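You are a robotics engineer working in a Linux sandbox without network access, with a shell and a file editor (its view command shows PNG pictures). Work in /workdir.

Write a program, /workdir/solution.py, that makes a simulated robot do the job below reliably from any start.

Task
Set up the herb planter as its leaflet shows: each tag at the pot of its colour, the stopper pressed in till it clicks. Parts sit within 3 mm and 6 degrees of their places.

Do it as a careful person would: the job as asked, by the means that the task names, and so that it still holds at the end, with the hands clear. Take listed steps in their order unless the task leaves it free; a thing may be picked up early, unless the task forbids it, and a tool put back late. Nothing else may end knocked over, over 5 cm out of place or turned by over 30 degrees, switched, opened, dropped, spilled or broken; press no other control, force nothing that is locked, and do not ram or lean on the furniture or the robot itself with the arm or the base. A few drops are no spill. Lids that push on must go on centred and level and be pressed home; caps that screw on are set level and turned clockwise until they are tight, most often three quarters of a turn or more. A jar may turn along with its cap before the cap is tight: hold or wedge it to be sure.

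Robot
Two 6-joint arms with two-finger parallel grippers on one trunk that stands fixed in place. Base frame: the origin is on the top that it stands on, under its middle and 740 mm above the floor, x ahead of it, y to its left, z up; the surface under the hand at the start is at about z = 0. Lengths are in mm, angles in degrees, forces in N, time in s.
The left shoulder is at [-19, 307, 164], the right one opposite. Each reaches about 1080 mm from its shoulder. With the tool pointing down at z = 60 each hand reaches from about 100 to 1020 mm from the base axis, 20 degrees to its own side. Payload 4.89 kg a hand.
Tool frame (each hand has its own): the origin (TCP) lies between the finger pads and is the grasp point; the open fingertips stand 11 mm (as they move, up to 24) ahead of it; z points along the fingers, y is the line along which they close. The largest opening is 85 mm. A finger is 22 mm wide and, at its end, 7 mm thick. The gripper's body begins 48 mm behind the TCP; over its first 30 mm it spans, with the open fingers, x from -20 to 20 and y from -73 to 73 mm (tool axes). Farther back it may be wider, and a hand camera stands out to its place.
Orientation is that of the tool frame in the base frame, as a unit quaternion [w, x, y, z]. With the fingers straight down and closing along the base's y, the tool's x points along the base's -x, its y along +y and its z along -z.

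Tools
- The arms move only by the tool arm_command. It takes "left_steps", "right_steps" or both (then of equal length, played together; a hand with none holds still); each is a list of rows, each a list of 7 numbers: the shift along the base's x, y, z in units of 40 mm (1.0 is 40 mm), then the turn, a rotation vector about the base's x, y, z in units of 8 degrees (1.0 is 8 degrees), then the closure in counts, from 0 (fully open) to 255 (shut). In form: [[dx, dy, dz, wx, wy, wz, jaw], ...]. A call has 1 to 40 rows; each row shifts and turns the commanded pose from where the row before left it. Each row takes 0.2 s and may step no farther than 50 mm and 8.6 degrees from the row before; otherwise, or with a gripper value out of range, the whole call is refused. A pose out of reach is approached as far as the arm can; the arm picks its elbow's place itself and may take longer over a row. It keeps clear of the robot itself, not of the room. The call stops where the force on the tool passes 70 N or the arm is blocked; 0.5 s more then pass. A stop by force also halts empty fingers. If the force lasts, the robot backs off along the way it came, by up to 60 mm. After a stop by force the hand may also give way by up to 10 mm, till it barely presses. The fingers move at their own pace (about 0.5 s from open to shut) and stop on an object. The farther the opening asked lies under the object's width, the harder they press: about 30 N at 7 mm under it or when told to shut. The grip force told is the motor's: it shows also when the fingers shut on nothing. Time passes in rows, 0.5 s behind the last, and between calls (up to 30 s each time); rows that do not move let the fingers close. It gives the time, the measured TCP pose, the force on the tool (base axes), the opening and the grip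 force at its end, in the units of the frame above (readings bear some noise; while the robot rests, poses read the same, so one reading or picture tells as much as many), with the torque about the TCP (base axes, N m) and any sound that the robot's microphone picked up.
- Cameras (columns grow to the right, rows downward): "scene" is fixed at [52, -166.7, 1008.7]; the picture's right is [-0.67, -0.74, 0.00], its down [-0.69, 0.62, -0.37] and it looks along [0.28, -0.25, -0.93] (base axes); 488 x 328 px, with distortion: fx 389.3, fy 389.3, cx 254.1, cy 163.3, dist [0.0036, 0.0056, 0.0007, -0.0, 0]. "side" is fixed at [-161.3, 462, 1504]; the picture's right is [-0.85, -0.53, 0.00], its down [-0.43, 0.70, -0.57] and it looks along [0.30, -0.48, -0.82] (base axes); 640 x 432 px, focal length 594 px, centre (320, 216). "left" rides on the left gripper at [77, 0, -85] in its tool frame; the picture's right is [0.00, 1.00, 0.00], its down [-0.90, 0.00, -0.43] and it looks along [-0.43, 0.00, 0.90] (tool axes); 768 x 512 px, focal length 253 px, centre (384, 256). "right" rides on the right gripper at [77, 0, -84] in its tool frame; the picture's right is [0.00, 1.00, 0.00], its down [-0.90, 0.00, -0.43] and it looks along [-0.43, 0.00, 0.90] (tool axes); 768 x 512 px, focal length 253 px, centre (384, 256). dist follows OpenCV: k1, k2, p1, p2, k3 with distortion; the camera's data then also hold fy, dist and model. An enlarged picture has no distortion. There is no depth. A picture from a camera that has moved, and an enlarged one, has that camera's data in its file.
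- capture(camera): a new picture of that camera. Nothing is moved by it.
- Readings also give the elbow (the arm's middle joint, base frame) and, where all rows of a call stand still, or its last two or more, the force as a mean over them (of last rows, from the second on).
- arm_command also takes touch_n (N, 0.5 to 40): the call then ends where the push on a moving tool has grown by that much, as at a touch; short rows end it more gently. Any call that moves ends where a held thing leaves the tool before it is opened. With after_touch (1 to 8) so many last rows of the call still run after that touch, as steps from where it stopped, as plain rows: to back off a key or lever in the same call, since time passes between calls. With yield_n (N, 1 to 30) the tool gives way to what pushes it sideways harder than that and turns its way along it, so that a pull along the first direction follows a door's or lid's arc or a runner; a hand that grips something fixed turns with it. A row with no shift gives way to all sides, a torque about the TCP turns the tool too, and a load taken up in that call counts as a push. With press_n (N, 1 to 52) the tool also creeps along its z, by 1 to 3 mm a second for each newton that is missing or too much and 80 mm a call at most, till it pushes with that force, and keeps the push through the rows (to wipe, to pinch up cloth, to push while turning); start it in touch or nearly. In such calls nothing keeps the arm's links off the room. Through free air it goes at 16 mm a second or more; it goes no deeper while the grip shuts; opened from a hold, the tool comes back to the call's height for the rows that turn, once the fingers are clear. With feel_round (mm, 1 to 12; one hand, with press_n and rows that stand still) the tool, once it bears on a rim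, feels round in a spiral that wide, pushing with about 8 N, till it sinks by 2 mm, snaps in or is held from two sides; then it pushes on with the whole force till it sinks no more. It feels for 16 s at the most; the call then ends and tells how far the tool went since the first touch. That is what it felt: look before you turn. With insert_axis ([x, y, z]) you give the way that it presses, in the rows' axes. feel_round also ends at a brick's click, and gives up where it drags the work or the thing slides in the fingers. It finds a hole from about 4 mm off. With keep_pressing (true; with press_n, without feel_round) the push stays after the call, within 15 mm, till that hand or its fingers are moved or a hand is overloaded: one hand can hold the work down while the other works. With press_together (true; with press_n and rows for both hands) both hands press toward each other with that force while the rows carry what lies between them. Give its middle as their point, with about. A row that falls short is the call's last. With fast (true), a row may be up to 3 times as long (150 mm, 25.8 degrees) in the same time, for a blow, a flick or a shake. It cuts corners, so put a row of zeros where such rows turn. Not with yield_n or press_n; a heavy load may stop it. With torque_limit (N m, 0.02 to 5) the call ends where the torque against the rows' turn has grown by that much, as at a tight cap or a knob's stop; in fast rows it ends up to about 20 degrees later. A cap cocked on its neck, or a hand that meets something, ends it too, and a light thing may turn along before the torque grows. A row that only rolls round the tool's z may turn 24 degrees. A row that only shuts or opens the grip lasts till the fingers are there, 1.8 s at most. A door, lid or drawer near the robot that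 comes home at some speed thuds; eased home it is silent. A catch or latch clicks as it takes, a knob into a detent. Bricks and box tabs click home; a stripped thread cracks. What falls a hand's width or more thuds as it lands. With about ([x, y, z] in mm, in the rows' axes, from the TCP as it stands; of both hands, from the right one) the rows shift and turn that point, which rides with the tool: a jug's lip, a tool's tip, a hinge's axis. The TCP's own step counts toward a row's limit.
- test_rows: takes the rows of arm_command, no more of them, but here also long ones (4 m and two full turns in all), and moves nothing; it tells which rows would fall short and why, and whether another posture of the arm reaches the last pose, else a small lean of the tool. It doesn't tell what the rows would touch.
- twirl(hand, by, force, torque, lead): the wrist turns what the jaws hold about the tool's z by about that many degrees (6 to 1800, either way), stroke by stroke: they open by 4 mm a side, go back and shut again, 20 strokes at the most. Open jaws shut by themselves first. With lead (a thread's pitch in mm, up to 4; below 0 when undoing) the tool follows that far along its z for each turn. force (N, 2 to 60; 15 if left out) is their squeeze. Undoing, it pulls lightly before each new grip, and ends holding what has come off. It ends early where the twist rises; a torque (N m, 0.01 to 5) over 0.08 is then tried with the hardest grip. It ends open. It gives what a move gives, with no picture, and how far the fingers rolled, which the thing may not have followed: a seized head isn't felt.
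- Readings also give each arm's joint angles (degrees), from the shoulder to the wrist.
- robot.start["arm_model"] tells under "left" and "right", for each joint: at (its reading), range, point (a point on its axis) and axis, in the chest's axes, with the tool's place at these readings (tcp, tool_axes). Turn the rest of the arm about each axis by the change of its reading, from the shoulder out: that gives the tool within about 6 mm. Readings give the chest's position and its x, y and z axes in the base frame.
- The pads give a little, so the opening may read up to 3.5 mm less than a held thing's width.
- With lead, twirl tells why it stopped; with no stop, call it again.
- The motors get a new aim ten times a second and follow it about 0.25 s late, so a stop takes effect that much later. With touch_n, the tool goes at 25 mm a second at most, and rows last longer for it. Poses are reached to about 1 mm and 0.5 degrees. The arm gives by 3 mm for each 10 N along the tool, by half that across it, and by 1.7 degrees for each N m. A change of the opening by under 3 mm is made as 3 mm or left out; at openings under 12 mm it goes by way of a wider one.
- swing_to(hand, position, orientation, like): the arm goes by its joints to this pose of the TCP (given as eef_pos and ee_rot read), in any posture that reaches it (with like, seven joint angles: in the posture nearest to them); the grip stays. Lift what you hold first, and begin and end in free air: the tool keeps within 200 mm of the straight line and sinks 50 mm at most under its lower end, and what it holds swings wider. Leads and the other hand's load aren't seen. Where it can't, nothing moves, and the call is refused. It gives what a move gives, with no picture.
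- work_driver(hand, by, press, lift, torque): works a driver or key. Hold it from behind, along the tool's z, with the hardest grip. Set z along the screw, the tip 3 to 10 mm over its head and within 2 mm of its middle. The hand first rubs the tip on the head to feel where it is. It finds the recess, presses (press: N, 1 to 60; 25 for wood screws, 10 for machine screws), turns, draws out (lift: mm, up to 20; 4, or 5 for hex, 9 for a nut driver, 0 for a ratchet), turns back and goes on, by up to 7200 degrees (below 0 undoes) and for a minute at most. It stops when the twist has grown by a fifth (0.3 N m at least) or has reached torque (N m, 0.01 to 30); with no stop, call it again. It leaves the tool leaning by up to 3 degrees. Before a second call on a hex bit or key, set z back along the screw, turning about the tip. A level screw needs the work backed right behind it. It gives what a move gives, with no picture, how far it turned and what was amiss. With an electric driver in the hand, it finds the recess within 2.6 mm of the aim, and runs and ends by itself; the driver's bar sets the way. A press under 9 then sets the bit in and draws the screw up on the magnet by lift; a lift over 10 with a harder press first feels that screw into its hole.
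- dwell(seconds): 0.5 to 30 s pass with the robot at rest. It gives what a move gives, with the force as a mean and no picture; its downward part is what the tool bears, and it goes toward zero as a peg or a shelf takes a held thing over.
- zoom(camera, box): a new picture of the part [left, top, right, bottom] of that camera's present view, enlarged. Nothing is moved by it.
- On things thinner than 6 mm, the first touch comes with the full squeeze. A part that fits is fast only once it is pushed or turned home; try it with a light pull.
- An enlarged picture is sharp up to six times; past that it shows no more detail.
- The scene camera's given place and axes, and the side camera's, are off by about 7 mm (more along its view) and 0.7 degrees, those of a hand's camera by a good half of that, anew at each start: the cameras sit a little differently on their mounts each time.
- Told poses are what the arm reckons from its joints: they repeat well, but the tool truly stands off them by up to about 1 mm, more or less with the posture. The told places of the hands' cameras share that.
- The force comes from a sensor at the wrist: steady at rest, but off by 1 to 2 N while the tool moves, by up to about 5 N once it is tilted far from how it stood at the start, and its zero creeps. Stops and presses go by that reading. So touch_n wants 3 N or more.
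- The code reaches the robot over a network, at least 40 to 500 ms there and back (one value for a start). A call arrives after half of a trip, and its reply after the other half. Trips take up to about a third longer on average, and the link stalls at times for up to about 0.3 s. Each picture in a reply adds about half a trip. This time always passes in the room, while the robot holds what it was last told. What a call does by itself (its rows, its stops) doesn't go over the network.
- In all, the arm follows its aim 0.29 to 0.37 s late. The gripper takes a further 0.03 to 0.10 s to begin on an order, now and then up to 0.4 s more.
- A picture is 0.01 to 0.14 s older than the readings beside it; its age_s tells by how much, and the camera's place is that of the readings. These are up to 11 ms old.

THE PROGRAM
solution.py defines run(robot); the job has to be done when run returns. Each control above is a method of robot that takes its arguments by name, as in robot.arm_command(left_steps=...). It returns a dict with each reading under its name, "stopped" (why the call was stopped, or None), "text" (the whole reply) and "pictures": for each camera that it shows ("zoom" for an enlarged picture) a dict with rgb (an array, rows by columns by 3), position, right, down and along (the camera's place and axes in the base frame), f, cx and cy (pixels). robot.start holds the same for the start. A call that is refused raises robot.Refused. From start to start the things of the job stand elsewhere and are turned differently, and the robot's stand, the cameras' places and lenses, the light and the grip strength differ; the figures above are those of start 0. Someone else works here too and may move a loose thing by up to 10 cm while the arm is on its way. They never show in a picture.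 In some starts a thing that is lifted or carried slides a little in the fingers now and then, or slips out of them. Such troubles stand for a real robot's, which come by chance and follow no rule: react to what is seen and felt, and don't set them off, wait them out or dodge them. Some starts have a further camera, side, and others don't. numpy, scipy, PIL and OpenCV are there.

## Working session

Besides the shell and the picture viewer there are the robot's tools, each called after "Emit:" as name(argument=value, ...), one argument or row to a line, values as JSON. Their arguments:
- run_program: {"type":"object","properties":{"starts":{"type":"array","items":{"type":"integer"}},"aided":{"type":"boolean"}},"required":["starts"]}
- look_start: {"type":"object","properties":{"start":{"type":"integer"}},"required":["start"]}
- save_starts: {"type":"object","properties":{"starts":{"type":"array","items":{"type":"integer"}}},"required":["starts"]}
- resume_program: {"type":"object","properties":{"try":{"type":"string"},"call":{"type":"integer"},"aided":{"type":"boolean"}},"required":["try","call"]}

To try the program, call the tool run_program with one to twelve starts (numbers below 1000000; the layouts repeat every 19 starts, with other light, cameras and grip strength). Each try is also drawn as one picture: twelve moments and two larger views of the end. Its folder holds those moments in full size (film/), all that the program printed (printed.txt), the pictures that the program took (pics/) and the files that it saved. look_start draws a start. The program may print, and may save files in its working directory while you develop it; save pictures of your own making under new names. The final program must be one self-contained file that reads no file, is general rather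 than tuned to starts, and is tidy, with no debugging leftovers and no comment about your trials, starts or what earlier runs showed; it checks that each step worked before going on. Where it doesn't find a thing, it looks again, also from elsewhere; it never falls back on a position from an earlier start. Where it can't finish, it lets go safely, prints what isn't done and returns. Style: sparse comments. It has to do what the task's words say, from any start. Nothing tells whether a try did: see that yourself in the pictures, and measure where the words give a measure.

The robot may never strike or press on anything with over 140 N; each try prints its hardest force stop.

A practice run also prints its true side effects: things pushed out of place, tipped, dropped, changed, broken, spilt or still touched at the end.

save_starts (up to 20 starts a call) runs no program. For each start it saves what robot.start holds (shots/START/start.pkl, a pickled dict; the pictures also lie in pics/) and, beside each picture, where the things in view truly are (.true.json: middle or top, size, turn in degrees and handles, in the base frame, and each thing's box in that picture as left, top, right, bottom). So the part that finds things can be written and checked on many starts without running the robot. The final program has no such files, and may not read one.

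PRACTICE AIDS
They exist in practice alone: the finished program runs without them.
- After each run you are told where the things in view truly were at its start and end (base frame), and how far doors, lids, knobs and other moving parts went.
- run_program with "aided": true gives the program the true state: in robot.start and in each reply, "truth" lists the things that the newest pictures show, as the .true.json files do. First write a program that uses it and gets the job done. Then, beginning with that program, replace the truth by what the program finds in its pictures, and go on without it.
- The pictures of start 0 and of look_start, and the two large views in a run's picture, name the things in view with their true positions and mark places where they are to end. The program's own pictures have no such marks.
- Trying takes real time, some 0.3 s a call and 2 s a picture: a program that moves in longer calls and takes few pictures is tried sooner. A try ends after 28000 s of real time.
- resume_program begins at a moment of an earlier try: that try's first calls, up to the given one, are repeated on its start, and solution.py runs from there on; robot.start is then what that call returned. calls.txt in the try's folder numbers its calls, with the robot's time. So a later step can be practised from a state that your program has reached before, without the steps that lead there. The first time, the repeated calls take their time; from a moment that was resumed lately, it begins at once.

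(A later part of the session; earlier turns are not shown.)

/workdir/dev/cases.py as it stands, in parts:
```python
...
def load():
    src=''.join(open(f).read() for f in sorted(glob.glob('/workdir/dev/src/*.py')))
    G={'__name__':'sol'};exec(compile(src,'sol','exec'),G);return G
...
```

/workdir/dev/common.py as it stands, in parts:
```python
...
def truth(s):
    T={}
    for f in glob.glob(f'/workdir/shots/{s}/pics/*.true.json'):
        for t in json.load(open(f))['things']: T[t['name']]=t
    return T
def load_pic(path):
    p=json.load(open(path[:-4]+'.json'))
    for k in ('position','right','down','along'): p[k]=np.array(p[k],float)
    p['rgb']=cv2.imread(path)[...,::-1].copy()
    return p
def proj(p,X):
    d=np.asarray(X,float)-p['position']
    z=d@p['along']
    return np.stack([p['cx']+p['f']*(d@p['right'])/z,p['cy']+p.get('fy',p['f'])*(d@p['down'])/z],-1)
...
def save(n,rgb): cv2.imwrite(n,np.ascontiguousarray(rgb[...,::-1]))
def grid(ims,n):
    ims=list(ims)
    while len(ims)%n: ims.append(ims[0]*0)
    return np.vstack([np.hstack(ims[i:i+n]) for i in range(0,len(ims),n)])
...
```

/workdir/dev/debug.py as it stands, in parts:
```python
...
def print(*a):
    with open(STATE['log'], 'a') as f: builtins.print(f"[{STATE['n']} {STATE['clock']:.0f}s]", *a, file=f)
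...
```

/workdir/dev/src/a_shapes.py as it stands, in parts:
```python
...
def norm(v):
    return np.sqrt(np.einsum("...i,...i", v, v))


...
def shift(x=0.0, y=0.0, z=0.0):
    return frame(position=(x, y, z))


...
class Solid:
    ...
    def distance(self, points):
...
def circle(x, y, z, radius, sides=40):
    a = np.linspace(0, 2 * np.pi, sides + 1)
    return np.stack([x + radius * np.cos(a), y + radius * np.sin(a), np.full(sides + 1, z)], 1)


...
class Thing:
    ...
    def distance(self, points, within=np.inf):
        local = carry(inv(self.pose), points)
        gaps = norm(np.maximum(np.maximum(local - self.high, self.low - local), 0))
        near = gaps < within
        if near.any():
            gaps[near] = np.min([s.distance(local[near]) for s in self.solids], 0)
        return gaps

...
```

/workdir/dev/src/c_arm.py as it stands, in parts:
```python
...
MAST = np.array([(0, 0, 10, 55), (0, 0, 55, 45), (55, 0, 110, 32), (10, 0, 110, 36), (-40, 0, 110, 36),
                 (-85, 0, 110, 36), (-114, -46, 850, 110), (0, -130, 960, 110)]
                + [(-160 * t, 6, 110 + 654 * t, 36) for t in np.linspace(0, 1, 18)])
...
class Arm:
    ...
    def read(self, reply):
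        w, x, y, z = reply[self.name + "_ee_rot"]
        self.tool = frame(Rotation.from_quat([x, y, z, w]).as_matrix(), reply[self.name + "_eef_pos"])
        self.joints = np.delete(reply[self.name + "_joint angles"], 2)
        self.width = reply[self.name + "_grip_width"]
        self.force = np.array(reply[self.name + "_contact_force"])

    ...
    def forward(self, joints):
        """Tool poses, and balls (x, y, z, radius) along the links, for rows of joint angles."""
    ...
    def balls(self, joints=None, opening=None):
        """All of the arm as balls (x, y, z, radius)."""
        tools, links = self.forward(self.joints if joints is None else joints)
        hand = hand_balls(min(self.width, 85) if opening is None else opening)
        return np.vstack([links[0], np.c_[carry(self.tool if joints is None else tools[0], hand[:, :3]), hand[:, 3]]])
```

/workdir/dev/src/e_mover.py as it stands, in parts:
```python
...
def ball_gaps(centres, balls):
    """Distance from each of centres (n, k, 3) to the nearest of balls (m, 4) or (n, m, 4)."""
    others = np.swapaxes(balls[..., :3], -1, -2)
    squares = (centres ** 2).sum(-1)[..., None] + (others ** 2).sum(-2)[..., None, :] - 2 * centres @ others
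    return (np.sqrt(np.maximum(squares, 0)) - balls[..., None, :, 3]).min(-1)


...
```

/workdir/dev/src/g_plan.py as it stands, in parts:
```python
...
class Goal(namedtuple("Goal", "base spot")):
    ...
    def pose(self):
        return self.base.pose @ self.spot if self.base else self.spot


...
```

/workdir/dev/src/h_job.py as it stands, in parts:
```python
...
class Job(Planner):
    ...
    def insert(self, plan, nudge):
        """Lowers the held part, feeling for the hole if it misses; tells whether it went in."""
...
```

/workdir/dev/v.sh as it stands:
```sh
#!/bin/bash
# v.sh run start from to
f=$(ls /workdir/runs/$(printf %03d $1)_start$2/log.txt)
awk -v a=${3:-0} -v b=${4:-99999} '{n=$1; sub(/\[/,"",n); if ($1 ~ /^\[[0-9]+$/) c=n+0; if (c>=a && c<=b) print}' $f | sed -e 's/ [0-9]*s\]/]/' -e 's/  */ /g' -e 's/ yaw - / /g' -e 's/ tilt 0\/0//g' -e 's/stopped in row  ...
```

View /tmp/p.png

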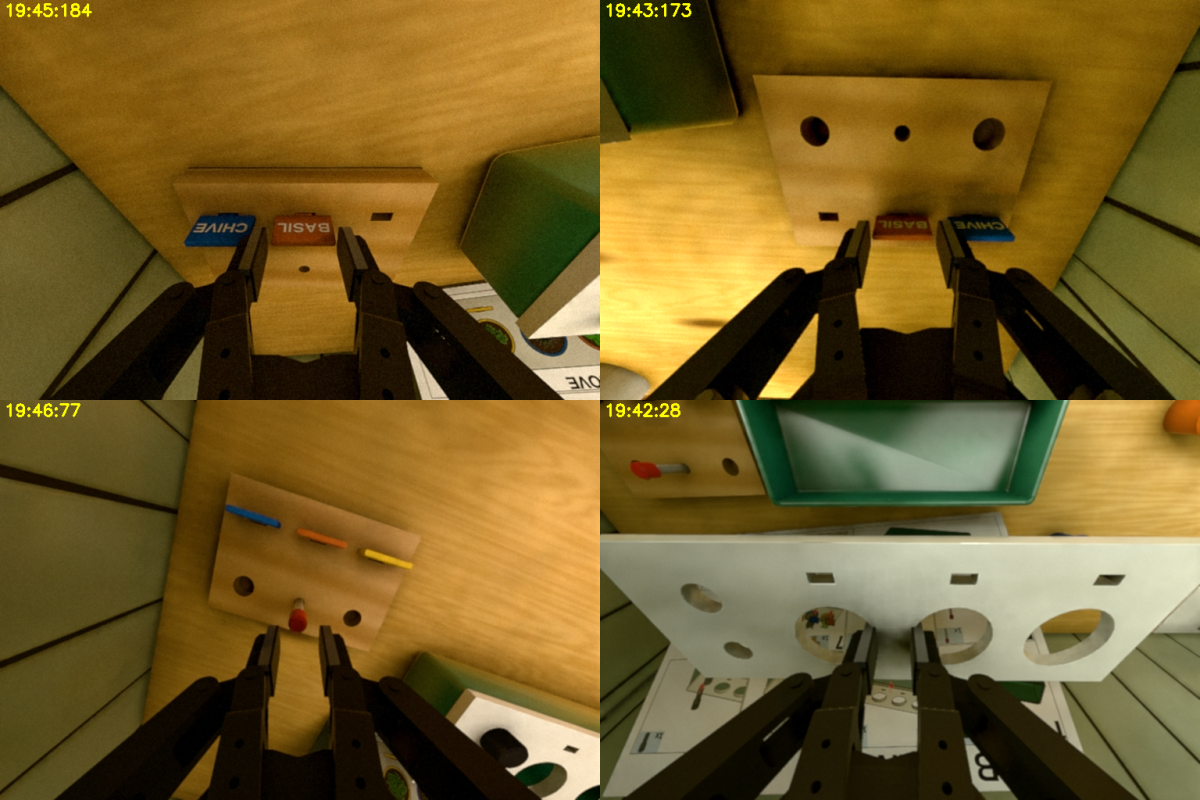

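```bash
cd /workdir && cat > /tmp/t6.py <<'E'
import sys; sys.path.insert(0,'/workdir/dev')
from cases import *
np.set_printoptions(suppress=True,precision=1,linewidth=200)
G=load();globals().update({k:G[k] for k in ('fit','shift','turn','Z','carry','inv','norm','MAST','ball_gaps')})
run,start=sys.argv[1:3]
d=f'/workdir/runs/{int(run):03d}_start{start}'
R=pickle.load(open(d+'/rec.pkl','rb'))
S=pickle.load(open(d+'/snaps.pkl','rb'))
walls={n:p for n,p,f in S[0]['things']}
for n in map(int,sys.argv[3:]):
    r=R['rec'][n-1][2];print(n,r['stopped']);
    for a in ('right',):
        print(a,r[a+'_joint angles'],r[a+'_elbow'],r[a+'_contact_force'])
        arm=G['Arm'](a,R['start']);arm.read(r);o=G['Arm']('left',R['start']);o.read(r)
        B=arm.balls()
        ws=[G['Thing']("side wall",[G['block'](3000,400,0,2000)],pose=walls['side wall']),G['Thing']('sill',[G['block'](2000,134,245,287)],pose=walls['sill'])]
        lf=G['make_leaflet']();lf.pose=walls['leaflet']
        for t in ws+[lf]:
            g=t.distance(B[:,:3])-B[:,3];i=g.argmin();print('  ',t.name,round(g[i],1),i,B[i],t.pose[:3,3])
        for nm,Q in (('mast',MAST),('left',o.balls())):
            g=ball_gaps(B[None,4:,:3],Q)[0]-B[4:,3];i=g.argmin();print('  ',nm,round(g[i],1),i+4,B[i+4])
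E
python /tmp/t6.py 19 46 75 76 82 83 89 90; grep -i -A3 "blocked" runs/019_start46/calls.txt | head; dev/v.sh 19 46 17 17 | grep SURVEY; python - <<'E'
import pickle
R=pickle.load(open('/workdir/runs/019_start46/rec.pkl','rb'))
print(R['rec'][75][2]['text'][:900])
E
ls runs/019_start46/film; ls runs/019_start46/pics | wc -l
```

```text
75 None
right [-25.5, -13.1, 0.0, 136.8, 116.6, 97.1, -45.0] [-24.0, -372.1, 578.0] [-0.9, 0.5, -0.8]
   side wall 24.1 21 [ 262.  -530.8  360.5   42. ] [   0.  -796.9    0. ]
   sill 31.5 21 [ 262.  -530.8  360.5   42. ] [-697.9 -596.9    0. ]
   leaflet 159.2 110 [ 426.2 -436.6  204.3   24. ] [ 597.  -157.7   -0. ]
   mast 198.2 12 [  37. -245.  578.   57.]
   left 358.4 12 [  37. -245.  578.   57.]
76 stopped in row 7 (right hand): the arm was blocked (forearm on something outside); the commanded pose is now the measured one
right [-24.5, -13.0, 0.0, 136.7, 117.5, 97.1, -44.0] [-24.1, -374.1, 578.0] [-0.7, 0.7, -0.9]
   side wall 27.3 21 [ 264.6 -527.5  360.7   42. ] [   0.  -796.9    0. ]
   sill 31.7 21 [ 264.6 -527.5  360.7   42. ] [-697.9 -596.9    0. ]
   leaflet 155.3 27 [ 378.2 -435.2   89.9    3.7] [ 597.  -157.7   -0. ]
   mast 197.7 12 [  34.6 -245.8  578.2   57. ]
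   left 358.9 12 [  34.6 -245.8  578.2   57. ]
82 None
right [-25.1, -12.8, 0.0, 136.6, 116.7, 97.2, 135.3] [-22.2, -373.9, 578.0] [-1.1, 0.7, -0.9]
   side wall 24.8 21 [ 264.4 -530.1  360.5   42. ] [   0.  -796.9    0. ]
   sill 31.5 21 [ 264.4 -530.1  360.5   42. ] [-697.9 -596.9    0. ]
   leaflet 109.1 115 [ 471.5 -419.5  190.4   26. ] [ 597.  -157.7   -0. ]
   mast 199.5 12 [  37.7 -246.1  578.5   57. ]
   left 359.6 12 [  37.7 -246.1  578.5   57. ]
83 stopped in row 7 (right hand): the arm was blocked (forearm on something outside); the commanded pose is now the measured one
right [-24.3, -12.6, 0.0, 136.4, 117.5, 97.2, 136.2] [-22.1, -374.9, 579.0] [-0.6, 0.6, -1.2]
   side wall 27.0 21 [ 267.2 -527.8  360.8   42. ] [   0.  -796.9    0. ]
   sill 31.8 21 [ 267.2 -527.8  360.8   42. ] [-697.9 -596.9    0. ]
   leaflet 106.0 115 [ 475.4 -415.8  192.8   26. ] [ 597.  -157.7   -0. ]
   mast 199.3 6 [ 124.  -278.8  164.1   61. ]
   left 360.4 12 [  36.6 -247.1  578.9   57. ]
89 None
right [-11.9, 13.9, 0.0, 114.5, 83.2, 114.0, -22.0] [161.1, -434.0, 576.9] [-1.7, 1.7, -3.4]
   side wall 37.6 21 [ 458.  -517.2  333.2   42. ] [   0.  -796.9    0. ]
   sill 66.0 3 [  60.2 -420.1  179.1   62. ] [-697.9 -596.9    0. ]
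   leaflet 51.0 114 [ 571.5 -382.7  275.4   43. ] [ 597.  -157.7   -0. ]
   mast 183.3 6 [  92.2 -268.4  164.1   61. ]
   left 426.6 6 [  92.2 -268.4  164.1   61. ]
90 None
right [-11.9, 15.6, 0.0, 115.7, 86.2, 114.0, -22.0] [173.9, -437.0, 573.0] [-1.7, 2.2, -3.4]
   side wall 37.8 21 [ 457.5 -517.1  314.7   42. ] [   0.  -796.9    0. ]
   sill 66.0 3 [  60.2 -420.1  179.1   62. ] [-697.9 -596.9    0. ]
   leaflet 40.5 114 [ 571.  -382.5  256.6   43. ] [ 597.  -157.7   -0. ]
   mast 183.3 6 [  92.2 -268.4  164.1   61. ]
   left 426.6 6 [  92.2 -268.4  164.1   61. ]
[17] SURVEY walls [array([0. , -796.9]), array([935.1, 0. ])] rel -436.18306040200906 301.94007985278677 mount [0.7 -2.6 -0.3 -0.4 -0.2 0.1]
clock: 187.0
left_eef_pos: [347.4, 405.8, 573.1]
left_ee_rot: [-0.001, -0.214, 0.977, 0.001]
left_contact_force: [-0.3, -0.2, 0.7]
left_ft_torque: [0.03, -0.06, 0.0]
left_grip_width: 85.3
left_grasp_force: 0.1
left_joint angles: [-24.8, -19.9, 0.0, 69.9, 49.9, 90.2, 0.0]
left_elbow: [-67.9, 352.9, 564.1]
right_eef_pos: [379.9, -451.6, 111.4]
right_ee_rot: [-0.08, -0.172, 0.982, -0.021]
right_contact_force: [-0.7, 0.7, -0.9]
right_ft_torque: [-0.11, -0.06, 0.02]
right_grip_width: 25.5
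right_grasp_force: 0.2
right_joint angles: [-24.5, -13.0, 0.0, 136.7, 117.5, 97.1, -44.0]
right_elbow: [-24.1, -374.1, 578.0]
right joints allow a turn about the tool's z of: [220.0, -130.0]
the right forearm leant on something, up to 78 N
chest position: [0.2, -0.1, 164.1]
chest axes: [[1.0, 0.0, 0.0], [0.0, 1.0, 0.0], [0.0, 0.0, 1.0]]
hardest press of base, trunk or arm so far: 77 N
stops so far: 1
stopped
00_0s.png
01_28s.png
02_77s.png
03_100s.png
04_128s.png
05_162s.png
06_192s.png
07_244s.png
08_313s.png
09_388s.png
10_456s.png
11_557s.png
152
```

```bash
cd /workdir && python - <<'E'
import cv2,numpy as np,pickle,glob
a=cv2.imread('runs/019_start46/film/06_192s.png');print(a.shape)
fs=sorted(glob.glob('runs/019_start46/pics/000_*.png'));print(fs)
b=cv2.imread('runs/019_start46/pics/000_scene.png')
ims=[cv2.resize(x,(732,492),interpolation=cv2.INTER_CUBIC) for x in (a,b)]
cv2.imwrite('/tmp/p.png',np.hstack(ims))
for f in sorted(glob.glob('runs/01[789]*/rec.pkl')):
    R=pickle.load(open(f,'rb'))
    for i,(n,k,r) in enumerate(R['rec'],1):
        if isinstance(r,dict):
            for l in r.get('text','').splitlines():
                if 'leant' in l or 'struck' in l or 'brushed' in l: print(f,i,l)
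    print(f,[l for l in R['rec'][-1][2]['text'].splitlines() if 'hardest' in l])
E
```

```text
(400, 640, 3)
['runs/019_start46/pics/000_left.png', 'runs/019_start46/pics/000_right.png', 'runs/019_start46/pics/000_scene.png', 'runs/019_start46/pics/000_side.png']
runs/017_start0/rec.pkl []
runs/017_start39/rec.pkl []
runs/017_start40/rec.pkl []
runs/017_start41/rec.pkl []
runs/018_start0/rec.pkl []
runs/018_start40/rec.pkl []
runs/018_start41/rec.pkl 78 the right forearm leant on something, up to 34 N
runs/018_start41/rec.pkl 79 the right forearm leant on something, up to 34 N
runs/018_start41/rec.pkl ['hardest press of base, trunk or arm so far: 34 N']
runs/019_start42/rec.pkl []
runs/019_start43/rec.pkl []
runs/019_start45/rec.pkl []
runs/019_start46/rec.pkl 76 the right forearm leant on something, up to 78 N
runs/019_start46/rec.pkl 83 the right forearm leant on something, up to 79 N
runs/019_start46/rec.pkl ['hardest press of base, trunk or arm so far: 78 N']
runs/019_start55/rec.pkl []
runs/019_start56/rec.pkl []
```

View /tmp/p.png

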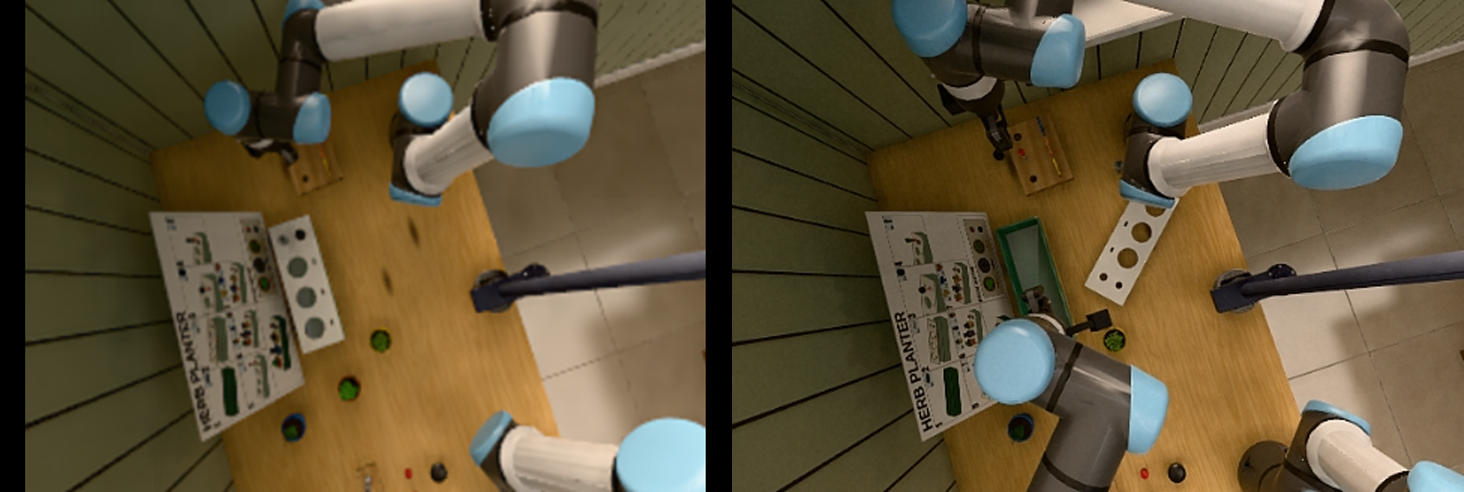

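```bash
cd /workdir && python /tmp/t6.py 18 41 77 78 79 | grep -v "leaflet\|mast\|left"; dev/v.sh 18 41 17 17 | grep SURVEY; python - <<'E'
import sys; sys.path.insert(0,'dev')
from common import *
import pickle
# pictures that see the window frame region in start 46
best=[]
for run in ('019_start46','018_start41','019_start43'):
  for f in sorted(glob.glob(f'runs/{run}/pics/*.png')):
    p=load_pic(f)
    X=np.array([262,-590,380.]);d=X-p['position']
    if d@p['along']<50: continue
    uv=proj(p,X);h,w=p['rgb'].shape[:2]
    if 40<uv[0]<w-40 and 40<uv[1]<h-40: best.append((f,np.round(uv),round(np.linalg.norm(d)),p['position']))
for b in best: print(b)
E
```

```text
77 None
right [-25.3, -13.7, 0.0, 136.4, 112.8, 91.1, -5.2] [-28.0, -370.9, 577.0] [-0.1, -0.2, 0.1]
   side wall 27.3 21 [ 261.7 -529.5  365.2   42. ] [   0.  -798.8    0. ]
   sill 36.3 21 [ 261.7 -529.5  365.2   42. ] [-678.5 -598.8    0. ]
78 None
right [-25.3, -11.8, 0.0, 138.0, 116.5, 91.1, -5.2] [-16.0, -376.1, 579.8] [-0.1, 0.1, 0.4]
   side wall 27.2 21 [ 261.9 -529.6  348.6   42. ] [   0.  -798.8    0. ]
   sill 19.6 21 [ 261.9 -529.6  348.6   42. ] [-678.5 -598.8    0. ]
79 None
right [-25.2, -12.0, 0.0, 138.0, 116.0, 91.1, -5.1] [-17.0, -376.0, 580.0] [0.0, 0.0, 0.0]
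   side wall 27.8 21 [ 261.5 -529.   349.4   42. ] [   0.  -798.8    0. ]
   sill 20.5 21 [ 261.5 -529.   349.4   42. ] [-678.5 -598.8    0. ]
[17] SURVEY walls [array([0. , -798.8]), array([954.5, 0. ])] rel -439.70082991585434 321.11618496755267 mount [3.7 -2.1 6.7 0. -0.3 -0.2]
('runs/019_start46/pics/000_side.png', array([512.,  52.]), 1329, array([-207.7,  353.6, 1189.4]))
```

```bash
cd /workdir && python - <<'E'
import sys; sys.path.insert(0,'dev')
from common import *
best=[]
for f in sorted(glob.glob('runs/01[89]*/pics/*.png')+glob.glob('shots/*/pics/*.png')):
    if 'side' in f or 'scene' in f: continue
    p=json.load(open(f[:-4]+'.json'))
    for k in ('position','right','down','along'): p[k]=np.array(p[k],float)
    s=int(f.split('start')[1].split('/')[0]) if 'runs' in f else int(f.split('/')[1])
    T=truth(s%19)['planter tank']['centre']
    X=np.array([T[0]-171,T[1]-430,340.]);d=X-p['position']
    if d@p['along']<30: continue
    uv=proj(p,X)
    if 30<uv[0]<738 and 30<uv[1]<482: best.append((round(np.linalg.norm(d)),f,np.round(uv),p['position']-[T[0],T[1],0]))
best.sort(key=lambda b:b[0])
for b in best[:25]: print(b)
print(len(best))
E
```

```text
(145, 'shots/2/pics/000_right.png', array([ 31., 253.]), array([-206.4, -312. ,  416.8]))
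(205, 'shots/18/pics/000_right.png', array([360., 429.]), array([-347.9, -414.2,  442.4]))
(208, 'runs/019_start56/pics/000_right.png', array([348., 464.]), array([-358.7, -406.8,  427.7]))
(211, 'runs/019_start45/pics/000_right.png', array([352., 443.]), array([-356.5, -408.7,  439.1]))
(234, 'shots/7/pics/000_right.png', array([359., 385.]), array([-355.5, -409.1,  482. ]))
5
```

```bash
cd /workdir && python - <<'E'
import sys; sys.path.insert(0,'dev')
from common import *
ims=[]
for f,s in (('shots/2/pics/000_right.png',2),('shots/7/pics/000_right.png',7),('shots/0/pics/000_scene.png',0),('shots/7/pics/000_scene.png',7)):
    p=load_pic(f);T=truth(s)['planter tank']['centre'];im=np.clip(p['rgb']*1.3,0,255).astype(np.uint8);k=700/im.shape[1];im=cv2.resize(im,(700,467))
    def L(a,b,c):
        P=np.linspace(a,b,30)+[T[0],T[1],0];P=P[(P-p['position'])@p['along']>10]
        for q in proj(p,P)*k: cv2.circle(im,tuple(np.int32(q).tolist()),1,c,-1)
    L((-128,-440,287),(-128,-373,287),(255,0,0));L((-128,-373,287),(-600,-373,287),(255,0,0));L((-128,-440,287),(-600,-440,287),(255,255,0));L((-171,-440,287),(-171,-440,500),(0,255,0));L((-171,-410,287),(-171,-410,500),(0,255,255))
    ims.append(im)
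save('/tmp/p.png',grid(ims,2))
E
```

```text
(no output)
```

View /tmp/p.png

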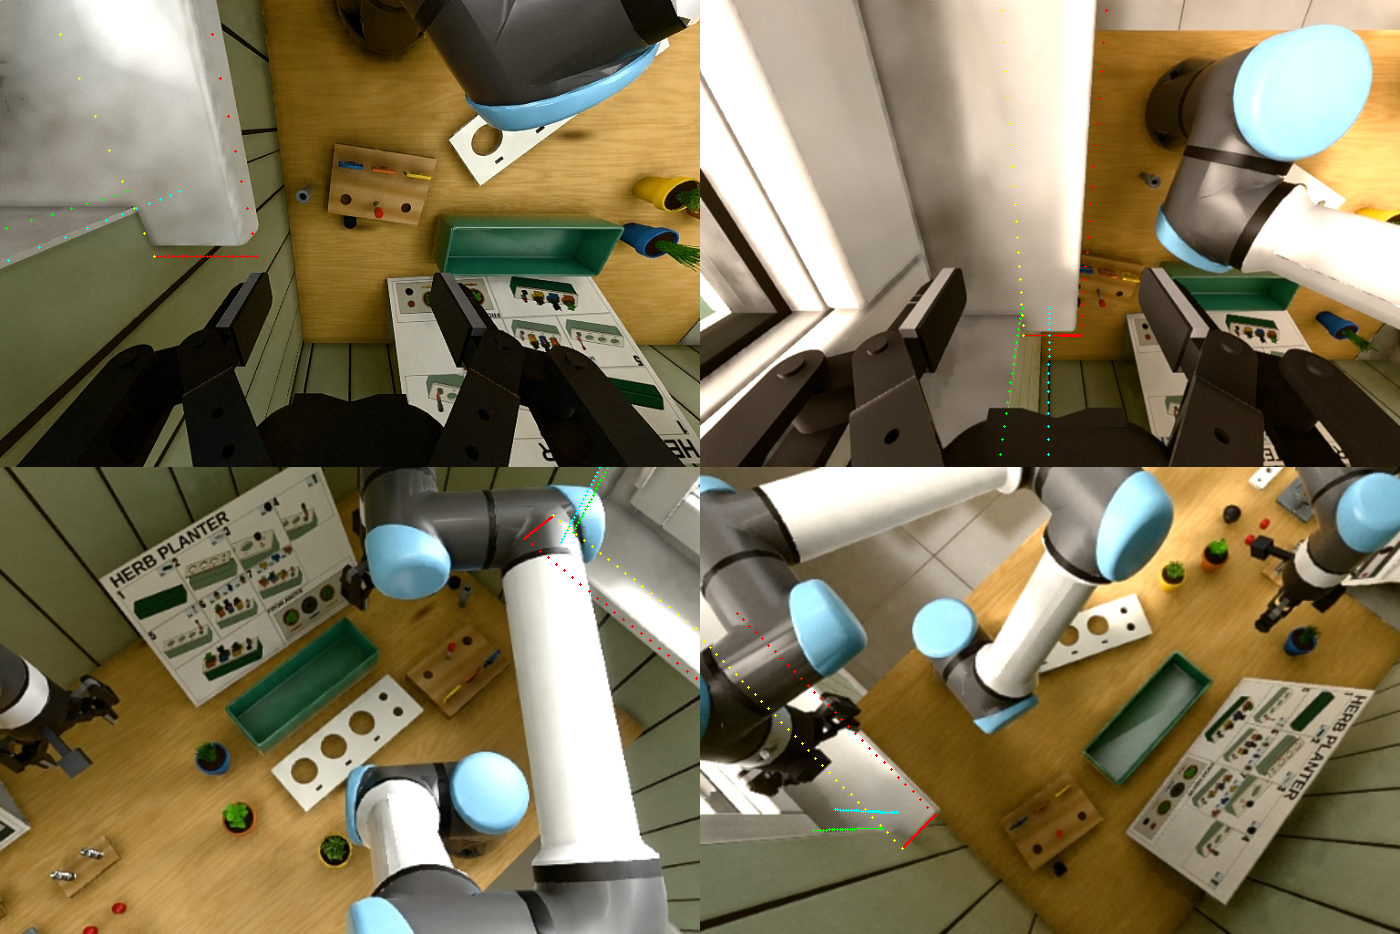

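```bash
cd /workdir && cat > /tmp/t7.py <<'E'
import sys; sys.path.insert(0,'/workdir/dev')
from cases import *
np.set_printoptions(suppress=True,precision=1,linewidth=200)
G=load();globals().update({k:G[k] for k in ('fit','shift','turn','Z','carry','inv','norm','MAST','ball_gaps')})
out={'sill':[],'side':[]}
for f in sorted(glob.glob('/workdir/runs/0*/rec.pkl')):
    R=pickle.load(open(f,'rb'))
    if not isinstance(R,dict) or 'rec' not in R: continue
    s=int(f.split('start')[1].split('/')[0]);T=truth(s%19)['planter tank']['centre']
    ws={'side':G['Thing']("side wall",[G['block'](3000,400,0,2000)],pose=shift(0,T[1]-640)),'sill':G['Thing']('sill',[G['block'](2000,134,245,287)],pose=shift(T[0]-1135,T[1]-440))}
    arm=G['Arm']('right',R['start'])
    for i,(n,k,r) in enumerate(R['rec'],1):
        if not isinstance(r,dict) or n!='arm_command' or 'right_steps' not in k: continue
        arm.read(r);B=arm.forward(arm.joints)[1][0]
        W=B[21,:3]+0.4*(B[22,:3]-B[21,:3])
        for nm,t in ws.items():
            g=t.distance(B[:,:3])-B[:,3];g[:4]=999
            out[nm].append((t.distance(W[None])[0],f.split('/')[3],i,'LEAN' if 'leant' in r['text'] else '',W-[T[0],T[1]-440,0],g.argmin(),round(g.min()),arm.joints))
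for nm,o in out.items():
    print(nm)
    for x in sorted(o,key=lambda x:x[0])[:14]: print('  ',round(x[0]),*x[1:])
    print('  others')
    for x in sorted([x for x in o if x[5] not in (20,21,22)],key=lambda x:x[6])[:5]: print('  ',round(x[0]),*x[1:])
E
python /tmp/t7.py; python - <<'E'
import pickle
S=pickle.load(open('/workdir/shots/0/start.pkl','rb'))
print({k:v for k,v in S['arm_model']['right'].items()})
E
```

```text
sill
   65 018_start41 78 LEAN [-162.6   88.5  348.6] 21 20 [-25.3 -11.8 138.  116.5  91.1  -5.2]
   66 018_start41 81  [-164.6   88.1  349.6] 21 21 [-25.6 -12.2 138.1 116.1  90.7  -5.5]
   66 018_start41 79 LEAN [-163.    89.1  349.4] 21 21 [-25.2 -12.  138.  116.   91.1  -5.1]
   69 017_start39 75  [-129.7  118.8  332.8] 21 16 [ -31.7  -10.9  140.2  129.2   90.3 -112.1]
   70 017_start39 77  [-130.   118.9  333.2] 21 16 [ -31.7  -11.   140.2  129.3   90.3 -112.1]
   71 019_start42 233  [-255.5  137.7  287.5] 21 18 [-57.2 -24.5 156.7 137.5  81.5 -57.7]
   71 019_start42 235  [-255.5  137.7  287.5] 21 18 [-57.2 -24.5 156.7 137.4  81.5 -57.7]
   74 019_start42 232  [-255.6  138.   309.3] 21 22 [-57.2 -29.  154.3 130.5  81.5 -57.7]
   76 019_start46 75  [-162.4   87.3  360.5] 21 32 [-25.5 -13.1 136.8 116.6  97.1 -45. ]
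   76 019_start46 82  [-160.1   88.   360.5] 21 32 [-25.1 -12.8 136.6 116.7  97.2 135.3]
   77 019_start42 230  [-254.4  137.2  319.5] 21 26 [-56.9 -30.4 153.  127.9  81.6 -57. ]
   77 019_start46 83 LEAN [-157.5   90.4  360.8] 21 32 [-24.3 -12.6 136.4 117.5  97.2 136.2]
   77 019_start46 76 LEAN [-160.1   90.7  360.7] 21 32 [-24.5 -13.  136.7 117.5  97.1 -44. ]
   77 019_start42 236  [-255.7  138.   317.9] 21 26 [-57.2 -30.5 153.3 128.   81.5 -57.7]
  others
   145 018_start0 181  [-335.7  211.7  301. ] 26 23 [-79.8 -14.7 149.1 134.4  90.1 -81.1]
   145 018_start0 183  [-335.7  211.7  301. ] 26 23 [-79.8 -14.7 149.1 134.4  90.1 -81.1]
   149 018_start0 180  [-336.   211.7  320.9] 26 30 [-79.9 -18.1 147.2 129.2  90.1 -81.2]
   151 018_start0 178  [-335.4  211.5  331.4] 26 36 [-79.7 -19.6 146.1 126.5  90.1 -81. ]
   151 018_start0 184  [-335.7  211.7  331.7] 26 36 [-79.8 -19.7 146.1 126.5  90.1 -81.1]
side
   70 017_start39 199  [-47.7  70.1 338.6] 21 11 [-31.4   2.2 127.4 105.9 109.4 142.7]
   70 017_start39 201  [-46.9  70.3 329.4] 21 11 [-31.3   3.3 128.  107.7 109.4 142.8]
   70 017_start39 202  [-47.   70.3 307.4] 21 11 [-31.3   5.9 129.5 111.8 109.4 142.8]
   71 017_start39 205  [-47.6  70.7 337.5] 21 12 [-31.3   2.3 127.5 106.4 109.3 142.8]
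   71 017_start39 204  [-49.1  71.  307.7] 21 12 [-31.4   5.6 129.8 112.3 109.2 142.6]
   75 019_start45 222  [-53.6  74.6 350.3] 21 16 [-33.8   8.8 117.8  98.3 100.5 160.8]
   75 019_start45 223  [-53.6  74.6 350.3] 21 16 [-33.8   8.8 117.8  98.3 100.5 160.8]
   75 019_start45 219  [-52.6  74.7 337.3] 21 16 [-33.7  10.1 118.6 100.3 100.4 160.9]
   75 019_start45 220  [-51.8  75.  320.8] 21 16 [-33.6  11.8 119.6 103.  100.5 161. ]
   76 019_start45 204  [-51.3  76.2 319.6] 21 18 [-33.4  11.9 119.7 103.1 100.9 -19.2]
   76 019_start45 203  [-51.3  76.2 336.7] 21 18 [-33.4  10.2 118.6 100.4 100.9 -19.3]
   77 019_start45 206  [-51.9  76.6 349.6] 21 18 [-33.4   8.9 117.8  98.3 100.9 -19.3]
   77 016_start39 228  [ -4.1  76.7 308.1] 21 17 [-26.8  10.  124.4 123.9 100.6 134.3]
   77 016_start39 229  [ -4.1  76.7 288.6] 21 17 [-26.8  12.3 125.5 127.4 100.6 134.3]
  others
   312 019_start43 19  [-267.4  312.   307.2] 14 50 [ 49.  -16.5 148.9 127.   98.7 -59.6]
   204 018_start40 12  [-318.4  204.1  377.1] 14 53 [ 17.1 -50.6 148.9 100.1  75.3  97.6]
   204 017_start40 12  [-318.6  203.8  377.9] 14 54 [ 16.9 -50.7 148.8  99.8  75.2  96.9]
   311 017_start41 12  [-213.   310.9  399.1] 14 54 [ 37.3 -20.7 135.2 114.4  89.8  77.6]
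   325 019_start55 12  [-114.3  324.6  399.3] 14 54 [ 41.6  -8.1 126.3 118.1  90.   81.6]
{'at': [-37.97, -28.68, 0.0, 114.75, 86.07, 90.0, -37.94], 'range': [[-170.0, 170.0], [-95.0, 112.0], [0.0, 0.0], [2.0, 164.0], [-66.0, 273.0], [-170.0, 170.0], [-175.0, 175.0]], 'point': [[60.0, -420.0, 0.0], [144.9, -311.2, 0.0], [144.9, -311.2, 0.0], [-96.5, -289.0, 372.9], [211.8, -529.6, 399.7], [290.0, -429.5, 399.7], [368.8, -491.0, 299.7]], 'axis': [[0.0, 0.0, 1.0], [0.6152, 0.7884, 0.0], [0.0, 0.0, 0.0], [0.6152, 0.7884, 0.0], [-0.6152, -0.7884, 0.0], [-0.7884, 0.6152, 0.0], [0.0, 0.0, -1.0]], 'slides': [False, False, False, False, False, False, False], 'tcp': [368.8, -491.0, 157.7], 'tool_axes': [[-1.0, 0.0005, 0.0], [0.0005, 1.0, 0.0], [0.0, 0.0, -1.0]]}
```

```bash
cd /workdir && ls && wc -l dev/src/* && cat dev/src/a_shapes* dev/src/b_kit*
```

```text
dev
pics
runs
shots
solution.py
start0
  173 dev/src/a_shapes.py
   67 dev/src/b_kit.py
  117 dev/src/c_arm.py
  237 dev/src/d_view.py
  136 dev/src/d_z_find.py
  220 dev/src/e_mover.py
  229 dev/src/f_scene.py
  154 dev/src/g_plan.py
  295 dev/src/h_job.py
 1628 total
"""Sets up the herb planter in the leaflet's order: deck, stopper, gauge tube, float, pots, tags.

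Lengths are in mm, angles in degrees, poses are 4 x 4 matrices in the robot's base frame.
"""
from collections import namedtuple
from contextlib import suppress
from functools import partial
from itertools import product
from operator import itemgetter

import cv2
import numpy as np
from scipy.sparse.csgraph import dijkstra
from scipy.spatial import ConvexHull
from scipy.spatial.transform import Rotation

X, Y, Z = np.eye(3)
FIRST = itemgetter(0)
inv = np.linalg.inv


class Trouble(Exception):
    """A step did not go as planned."""


def norm(v):
    return np.sqrt(np.einsum("...i,...i", v, v))


def unit(v):
    return v / np.maximum(norm(v), 1e-9)[..., None]


def frame(rotation=np.eye(3), position=(0, 0, 0)):
    pose = np.eye(4)
    pose[:3, :3], pose[:3, 3] = rotation, position
    return pose


def shift(x=0.0, y=0.0, z=0.0):
    return frame(position=(x, y, z))


def turn(axis, degrees=1.0):
    return frame(Rotation.from_rotvec(np.multiply(axis, degrees), degrees=True).as_matrix())


def carry(pose, points):
    return np.asarray(points, float) @ pose[:3, :3].T + pose[:3, 3]


def twist(start, end):
    """Rotation vector, in base axes, from one pose to another."""
    return Rotation.from_matrix(end[:3, :3] @ start[:3, :3].T).as_rotvec(degrees=True)


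def tilt(pose):
    return np.degrees(np.arccos(np.clip(pose[..., 2, 2], -1, 1)))


# ---------------------------------------------------------------- shapes

class Solid:
    """A convex piece of a thing."""

    def __init__(self, points, colour=None, is_round=False):
        self.points, self.colour, self.is_round = np.array(points, float), colour, is_round
        self.low, self.high = self.points.min(0), self.points.max(0)
        hull = ConvexHull(self.points)
        self.planes = np.unique(hull.equations.round(6), axis=0)
        edges = []
        for i, j in product(range(len(hull.simplices)), range(3)):
            k = hull.neighbors[i, j]
            a, b = hull.equations[i, :3], hull.equations[k, :3]
            if k > i and a @ b < 0.99999:
                edges += segments(self.points[np.delete(hull.simplices[i], j)], a, b, max(self.high - self.low) / 30 + 1.5)
        self.edges = np.array(edges)

    def distance(self, points):
        if self.is_round:
            gaps = np.stack([norm(points[:, :2]) - self.high[0], points[:, 2] - self.high[2],
                             self.low[2] - points[:, 2]], 1)
        elif len(self.planes) > 6:
            gaps = np.maximum(points - self.high, self.low - points)
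        else:
            gaps = points @ self.planes[:, :3].T + self.planes[:, 3]
        return norm(np.maximum(gaps, 0)) + np.minimum(gaps.max(1), 0)

    def entry(self, eye, points):
        """Where the rays from eye enter, 1 being at the points; inf for those that miss."""
        gap = self.planes[:, :3] @ eye + self.planes[:, 3]
        slope = (points - eye) @ self.planes[:, :3].T
        at = -gap / np.where(np.abs(slope) < 1e-9, 1e-9, slope)
        first = np.where(slope < 0, at, 0).max(1)
        return np.where(first < np.where(slope >= 0, at, np.inf).min(1), first, np.inf)


def segments(line, face, other_face, length):
    """A polyline cut into short edges, each with the normals of the two faces that meet in it."""
    edges = []
    for a, b in zip(line[:-1], line[1:]):
        cuts = np.linspace(a, b, int(norm(b - a) // length) + 2)
        edges += [(p, q, face, other_face) for p, q in zip(cuts[:-1], cuts[1:])]
    return edges


def circle(x, y, z, radius, sides=40):
    a = np.linspace(0, 2 * np.pi, sides + 1)
    return np.stack([x + radius * np.cos(a), y + radius * np.sin(a), np.full(sides + 1, z)], 1)


def oblong(x, y, z, length, width, radius=0.0):
    corners = [(1, 1), (-1, 1), (-1, -1), (1, -1)]
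    arcs = [circle(x + i * (length / 2 - radius), y + j * (width / 2 - radius), z, radius, 12)[3 * k:3 * k + (4 if radius else 1)]
            for k, (i, j) in enumerate(corners)]
    return np.vstack(arcs + [arcs[0][:1]])


def lathe(profile, colour=None):
    return Solid(np.vstack([circle(0, 0, z, radius)[:-1] for radius, z in profile]), colour, True)


def block(length, width, bottom, top, colour=None, bevel=0.0):
    half = np.array([length, width, top - bottom]) / 2
    corners = [sign * (half - bevel * (1 - axis)) for sign in product((-1, 1), repeat=3) for axis in (X, Y, Z)]
    return Solid(np.unique(corners, axis=0) + (bottom + top) / 2 * Z, colour)


class Thing:
    """Convex pieces, with the outlines of holes in their top, at a pose (None while not found)."""

    def __init__(self, name, solids, holes=(), pose=None):
        self.name, self.solids, self.holes, self.pose = name, solids, holes, pose
        self.colour, self.fitted = solids[0].colour, False
        edges = [(edge, s.colour, edge[2] @ edge[3] < 0.3) for s in solids if s.colour for edge in s.edges]
        edges += [(edge, self.colour, True) for hole in holes for edge in segments(hole, Z, Z, np.ptp(hole, axis=0).max() / 60 + 3)]
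        if edges:
            self.edges, self.edge_colours, self.sharp = map(np.array, zip(*edges))
        points = np.vstack([s.points for s in solids])
        self.low, self.high = points.min(0), points.max(0)
        self.middle, self.radius = (self.low + self.high) / 2, norm(self.high - self.low) / 2

    @property
    def centre(self):
        return carry(self.pose, self.middle)

    def distance(self, points, within=np.inf):
        local = carry(inv(self.pose), points)
        gaps = norm(np.maximum(np.maximum(local - self.high, self.low - local), 0))
        near = gaps < within
        if near.any():
            gaps[near] = np.min([s.distance(local[near]) for s in self.solids], 0)
        return gaps

    def entry(self, eye, points):
        back = inv(self.pose)
        eye, points = carry(back, eye), carry(back, points)
        rays, result = unit(points - eye), np.full(len(points), np.inf)
        near = norm(np.cross(rays, self.middle - eye)) < self.radius
        if near.any():
            result[near] = np.min([s.entry(eye, points[near]) for s in self.solids], 0)
        return result

    def balls(self):
        """Balls (x, y, z, radius) that fill the thing, in its own frame."""
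        balls = []
        for s in self.solids:
            size = s.high - s.low
            radius = size[0] / 2 if s.is_round else max(size.min() / 2, size.max() / 28)
            spans = [np.linspace(a + radius, b - radius, int((b - a) / (1.7 * radius)) + 1)
                     if b - a > 2.01 * radius else [(a + b) / 2] for a, b in zip(s.low, s.high)]
            balls += [(*p, radius) for p in product(*spans)]
        return np.array(balls)


# ---------------------------------------------------------------- the kit

TANK_TOP, DECK_TOP, HOLDER_TOP = 68.0, 17.0, 23.0
DECK_ON_TANK = shift(z=61)
HERBS = (("orange", "basil", -100, 92, 27), ("blue", "chive", -30, 114, 21), ("yellow", "thyme", 40, 88, 24))
SLOTS = [shift(x, -32, 5) for x in (-55, 0, 55)]
ROUND = [turn(Z, a) for a in range(0, 360, 10)]

# width between the pads, play beside each when open, turn of their line from the part's x, points that they pinch
Grip = namedtuple("Grip", "width play spin patch")


def spine(low, high, x=0, y=0):
    return np.array([(x, y, z + 0.5) for z in range(low, high)])


class Part(Thing):
    """A thing to be fitted: seat is its place on the deck (the deck's on the tank), sink how far it goes in, leans how else it can rest."""

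    def __init__(self, name, solids, grips, seat, sink, symmetry, holes=(), leans=()):
        super().__init__(name, solids, holes)
        self.grips, self.seat, self.sink, self.symmetry, self.leans = grips, seat, sink, symmetry, leans


def make_tank():
    rings = [oblong(0, 0, z, 290 - 2 * inset, 102 - 2 * inset, 6 - inset)[:-1] for inset, z in ((4.5, 1), (0.5, 6), (0.4, 66.5), (1.5, TANK_TOP))]
    return Thing("tank", [Solid(np.vstack(rings), "green")], [oblong(0, 0, 67.5, 282, 94, 2)])


def make_holder():
    holes = [circle(x, 30, HOLDER_TOP, radius) for x, radius in ((-55, 9), (0, 5), (55, 10))]
    return Thing("holder", [block(170, 120, 0, HOLDER_TOP, "wood")], holes)


def make_leaflet():
    section = ((-96.5, 0), (96.5, 265), (96.5, 0))
    return Thing("leaflet", [Solid([(x, y, z) for x in (-210, 210) for y, z in section], "paper")])


def make_parts():
    """The loose parts, in the order of the leaflet's steps."""
    holes = [circle(106, -20, DECK_TOP, 9.3), circle(106, 21, DECK_TOP, 8.3)]
    for _, _, x, _, _ in HERBS:
        holes += [circle(x, 9, DECK_TOP, 24.3), oblong(x, -33, DECK_TOP, 12.6, 5.6)]
    parts = [
        Part("deck", [block(290, 102, 7, DECK_TOP, "white"), block(279, 91, 0, 7)],
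             [Grip(21, 14, spin, spine(7, 17, 5, 9)) for spin in (0, 180)], DECK_ON_TANK, 7, [np.eye(4)], holes),
        Part("stopper", [lathe([(12.2, 9.3), (12.2, 22.3), (10.7, 24)], "black"),
                         lathe([(7.5, 0), (9.3, 3), (9.3, 9.3)], "black")],
             [Grip(24, 6, 0, spine(10, 23))], shift(106, -20, 8), 9, ROUND, leans=(90, 180)),
        Part("gauge tube", [lathe([(10.9, 39.7), (10.9, 62)], "grey"), lathe([(6.8, 0), (7.7, 1.2), (7.7, 39.7)], "grey")],
             [Grip(22, 6, 0, spine(40, 62))], shift(106, 21, -23), 40, ROUND, leans=(86, 180)),
        Part("float", [lathe([(6.9, 56.2), (6.9, 70), (5, 72)], "red"), lathe([(3, 0), (3.9, 1), (3.9, 56.2)], "grey")],
             [Grip(14, 6, 0, spine(57, 71))], shift(106, 21, -17), 56, ROUND, leans=(87,))]
    for colour, herb, x, height, spread in HERBS:
        solids = [lathe([(28, 43.6), (28, 55.7)], colour), lathe([(18.8, 0.3), (24.1, 43.6)], colour),
                  lathe([(12, 55.7), (spread, 70), (spread, height)])]
        parts.append(Part(f"{herb} pot", solids, [Grip(56, 7, 0, spine(44, 56))], shift(x, 9, -27), 44, ROUND,
                          [circle(0, 0, 55.7, 24.6)], leans=(78,)))
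    for colour, herb, x, _, _ in (HERBS[2], HERBS[0], HERBS[1]):
        solids = [block(39.8, 4.7, 18, 44, colour, 0.6), block(12, 4.7, 0, 18, colour, 0.4)]
        grips = [Grip(40, 2.4, 0, np.vstack([spine(19, 44, 0, y) for y in (-2, 2)])), Grip(5, 3.6, 90, np.vstack([spine(19, 44, x) for x in range(-18, 19, 4)]))]
        parts.append(Part(f"{herb} tag", solids, grips, shift(x, -33, -1), 18,
                          [np.eye(4), turn(Z, 180)], leans=(90,)))
    return parts
```

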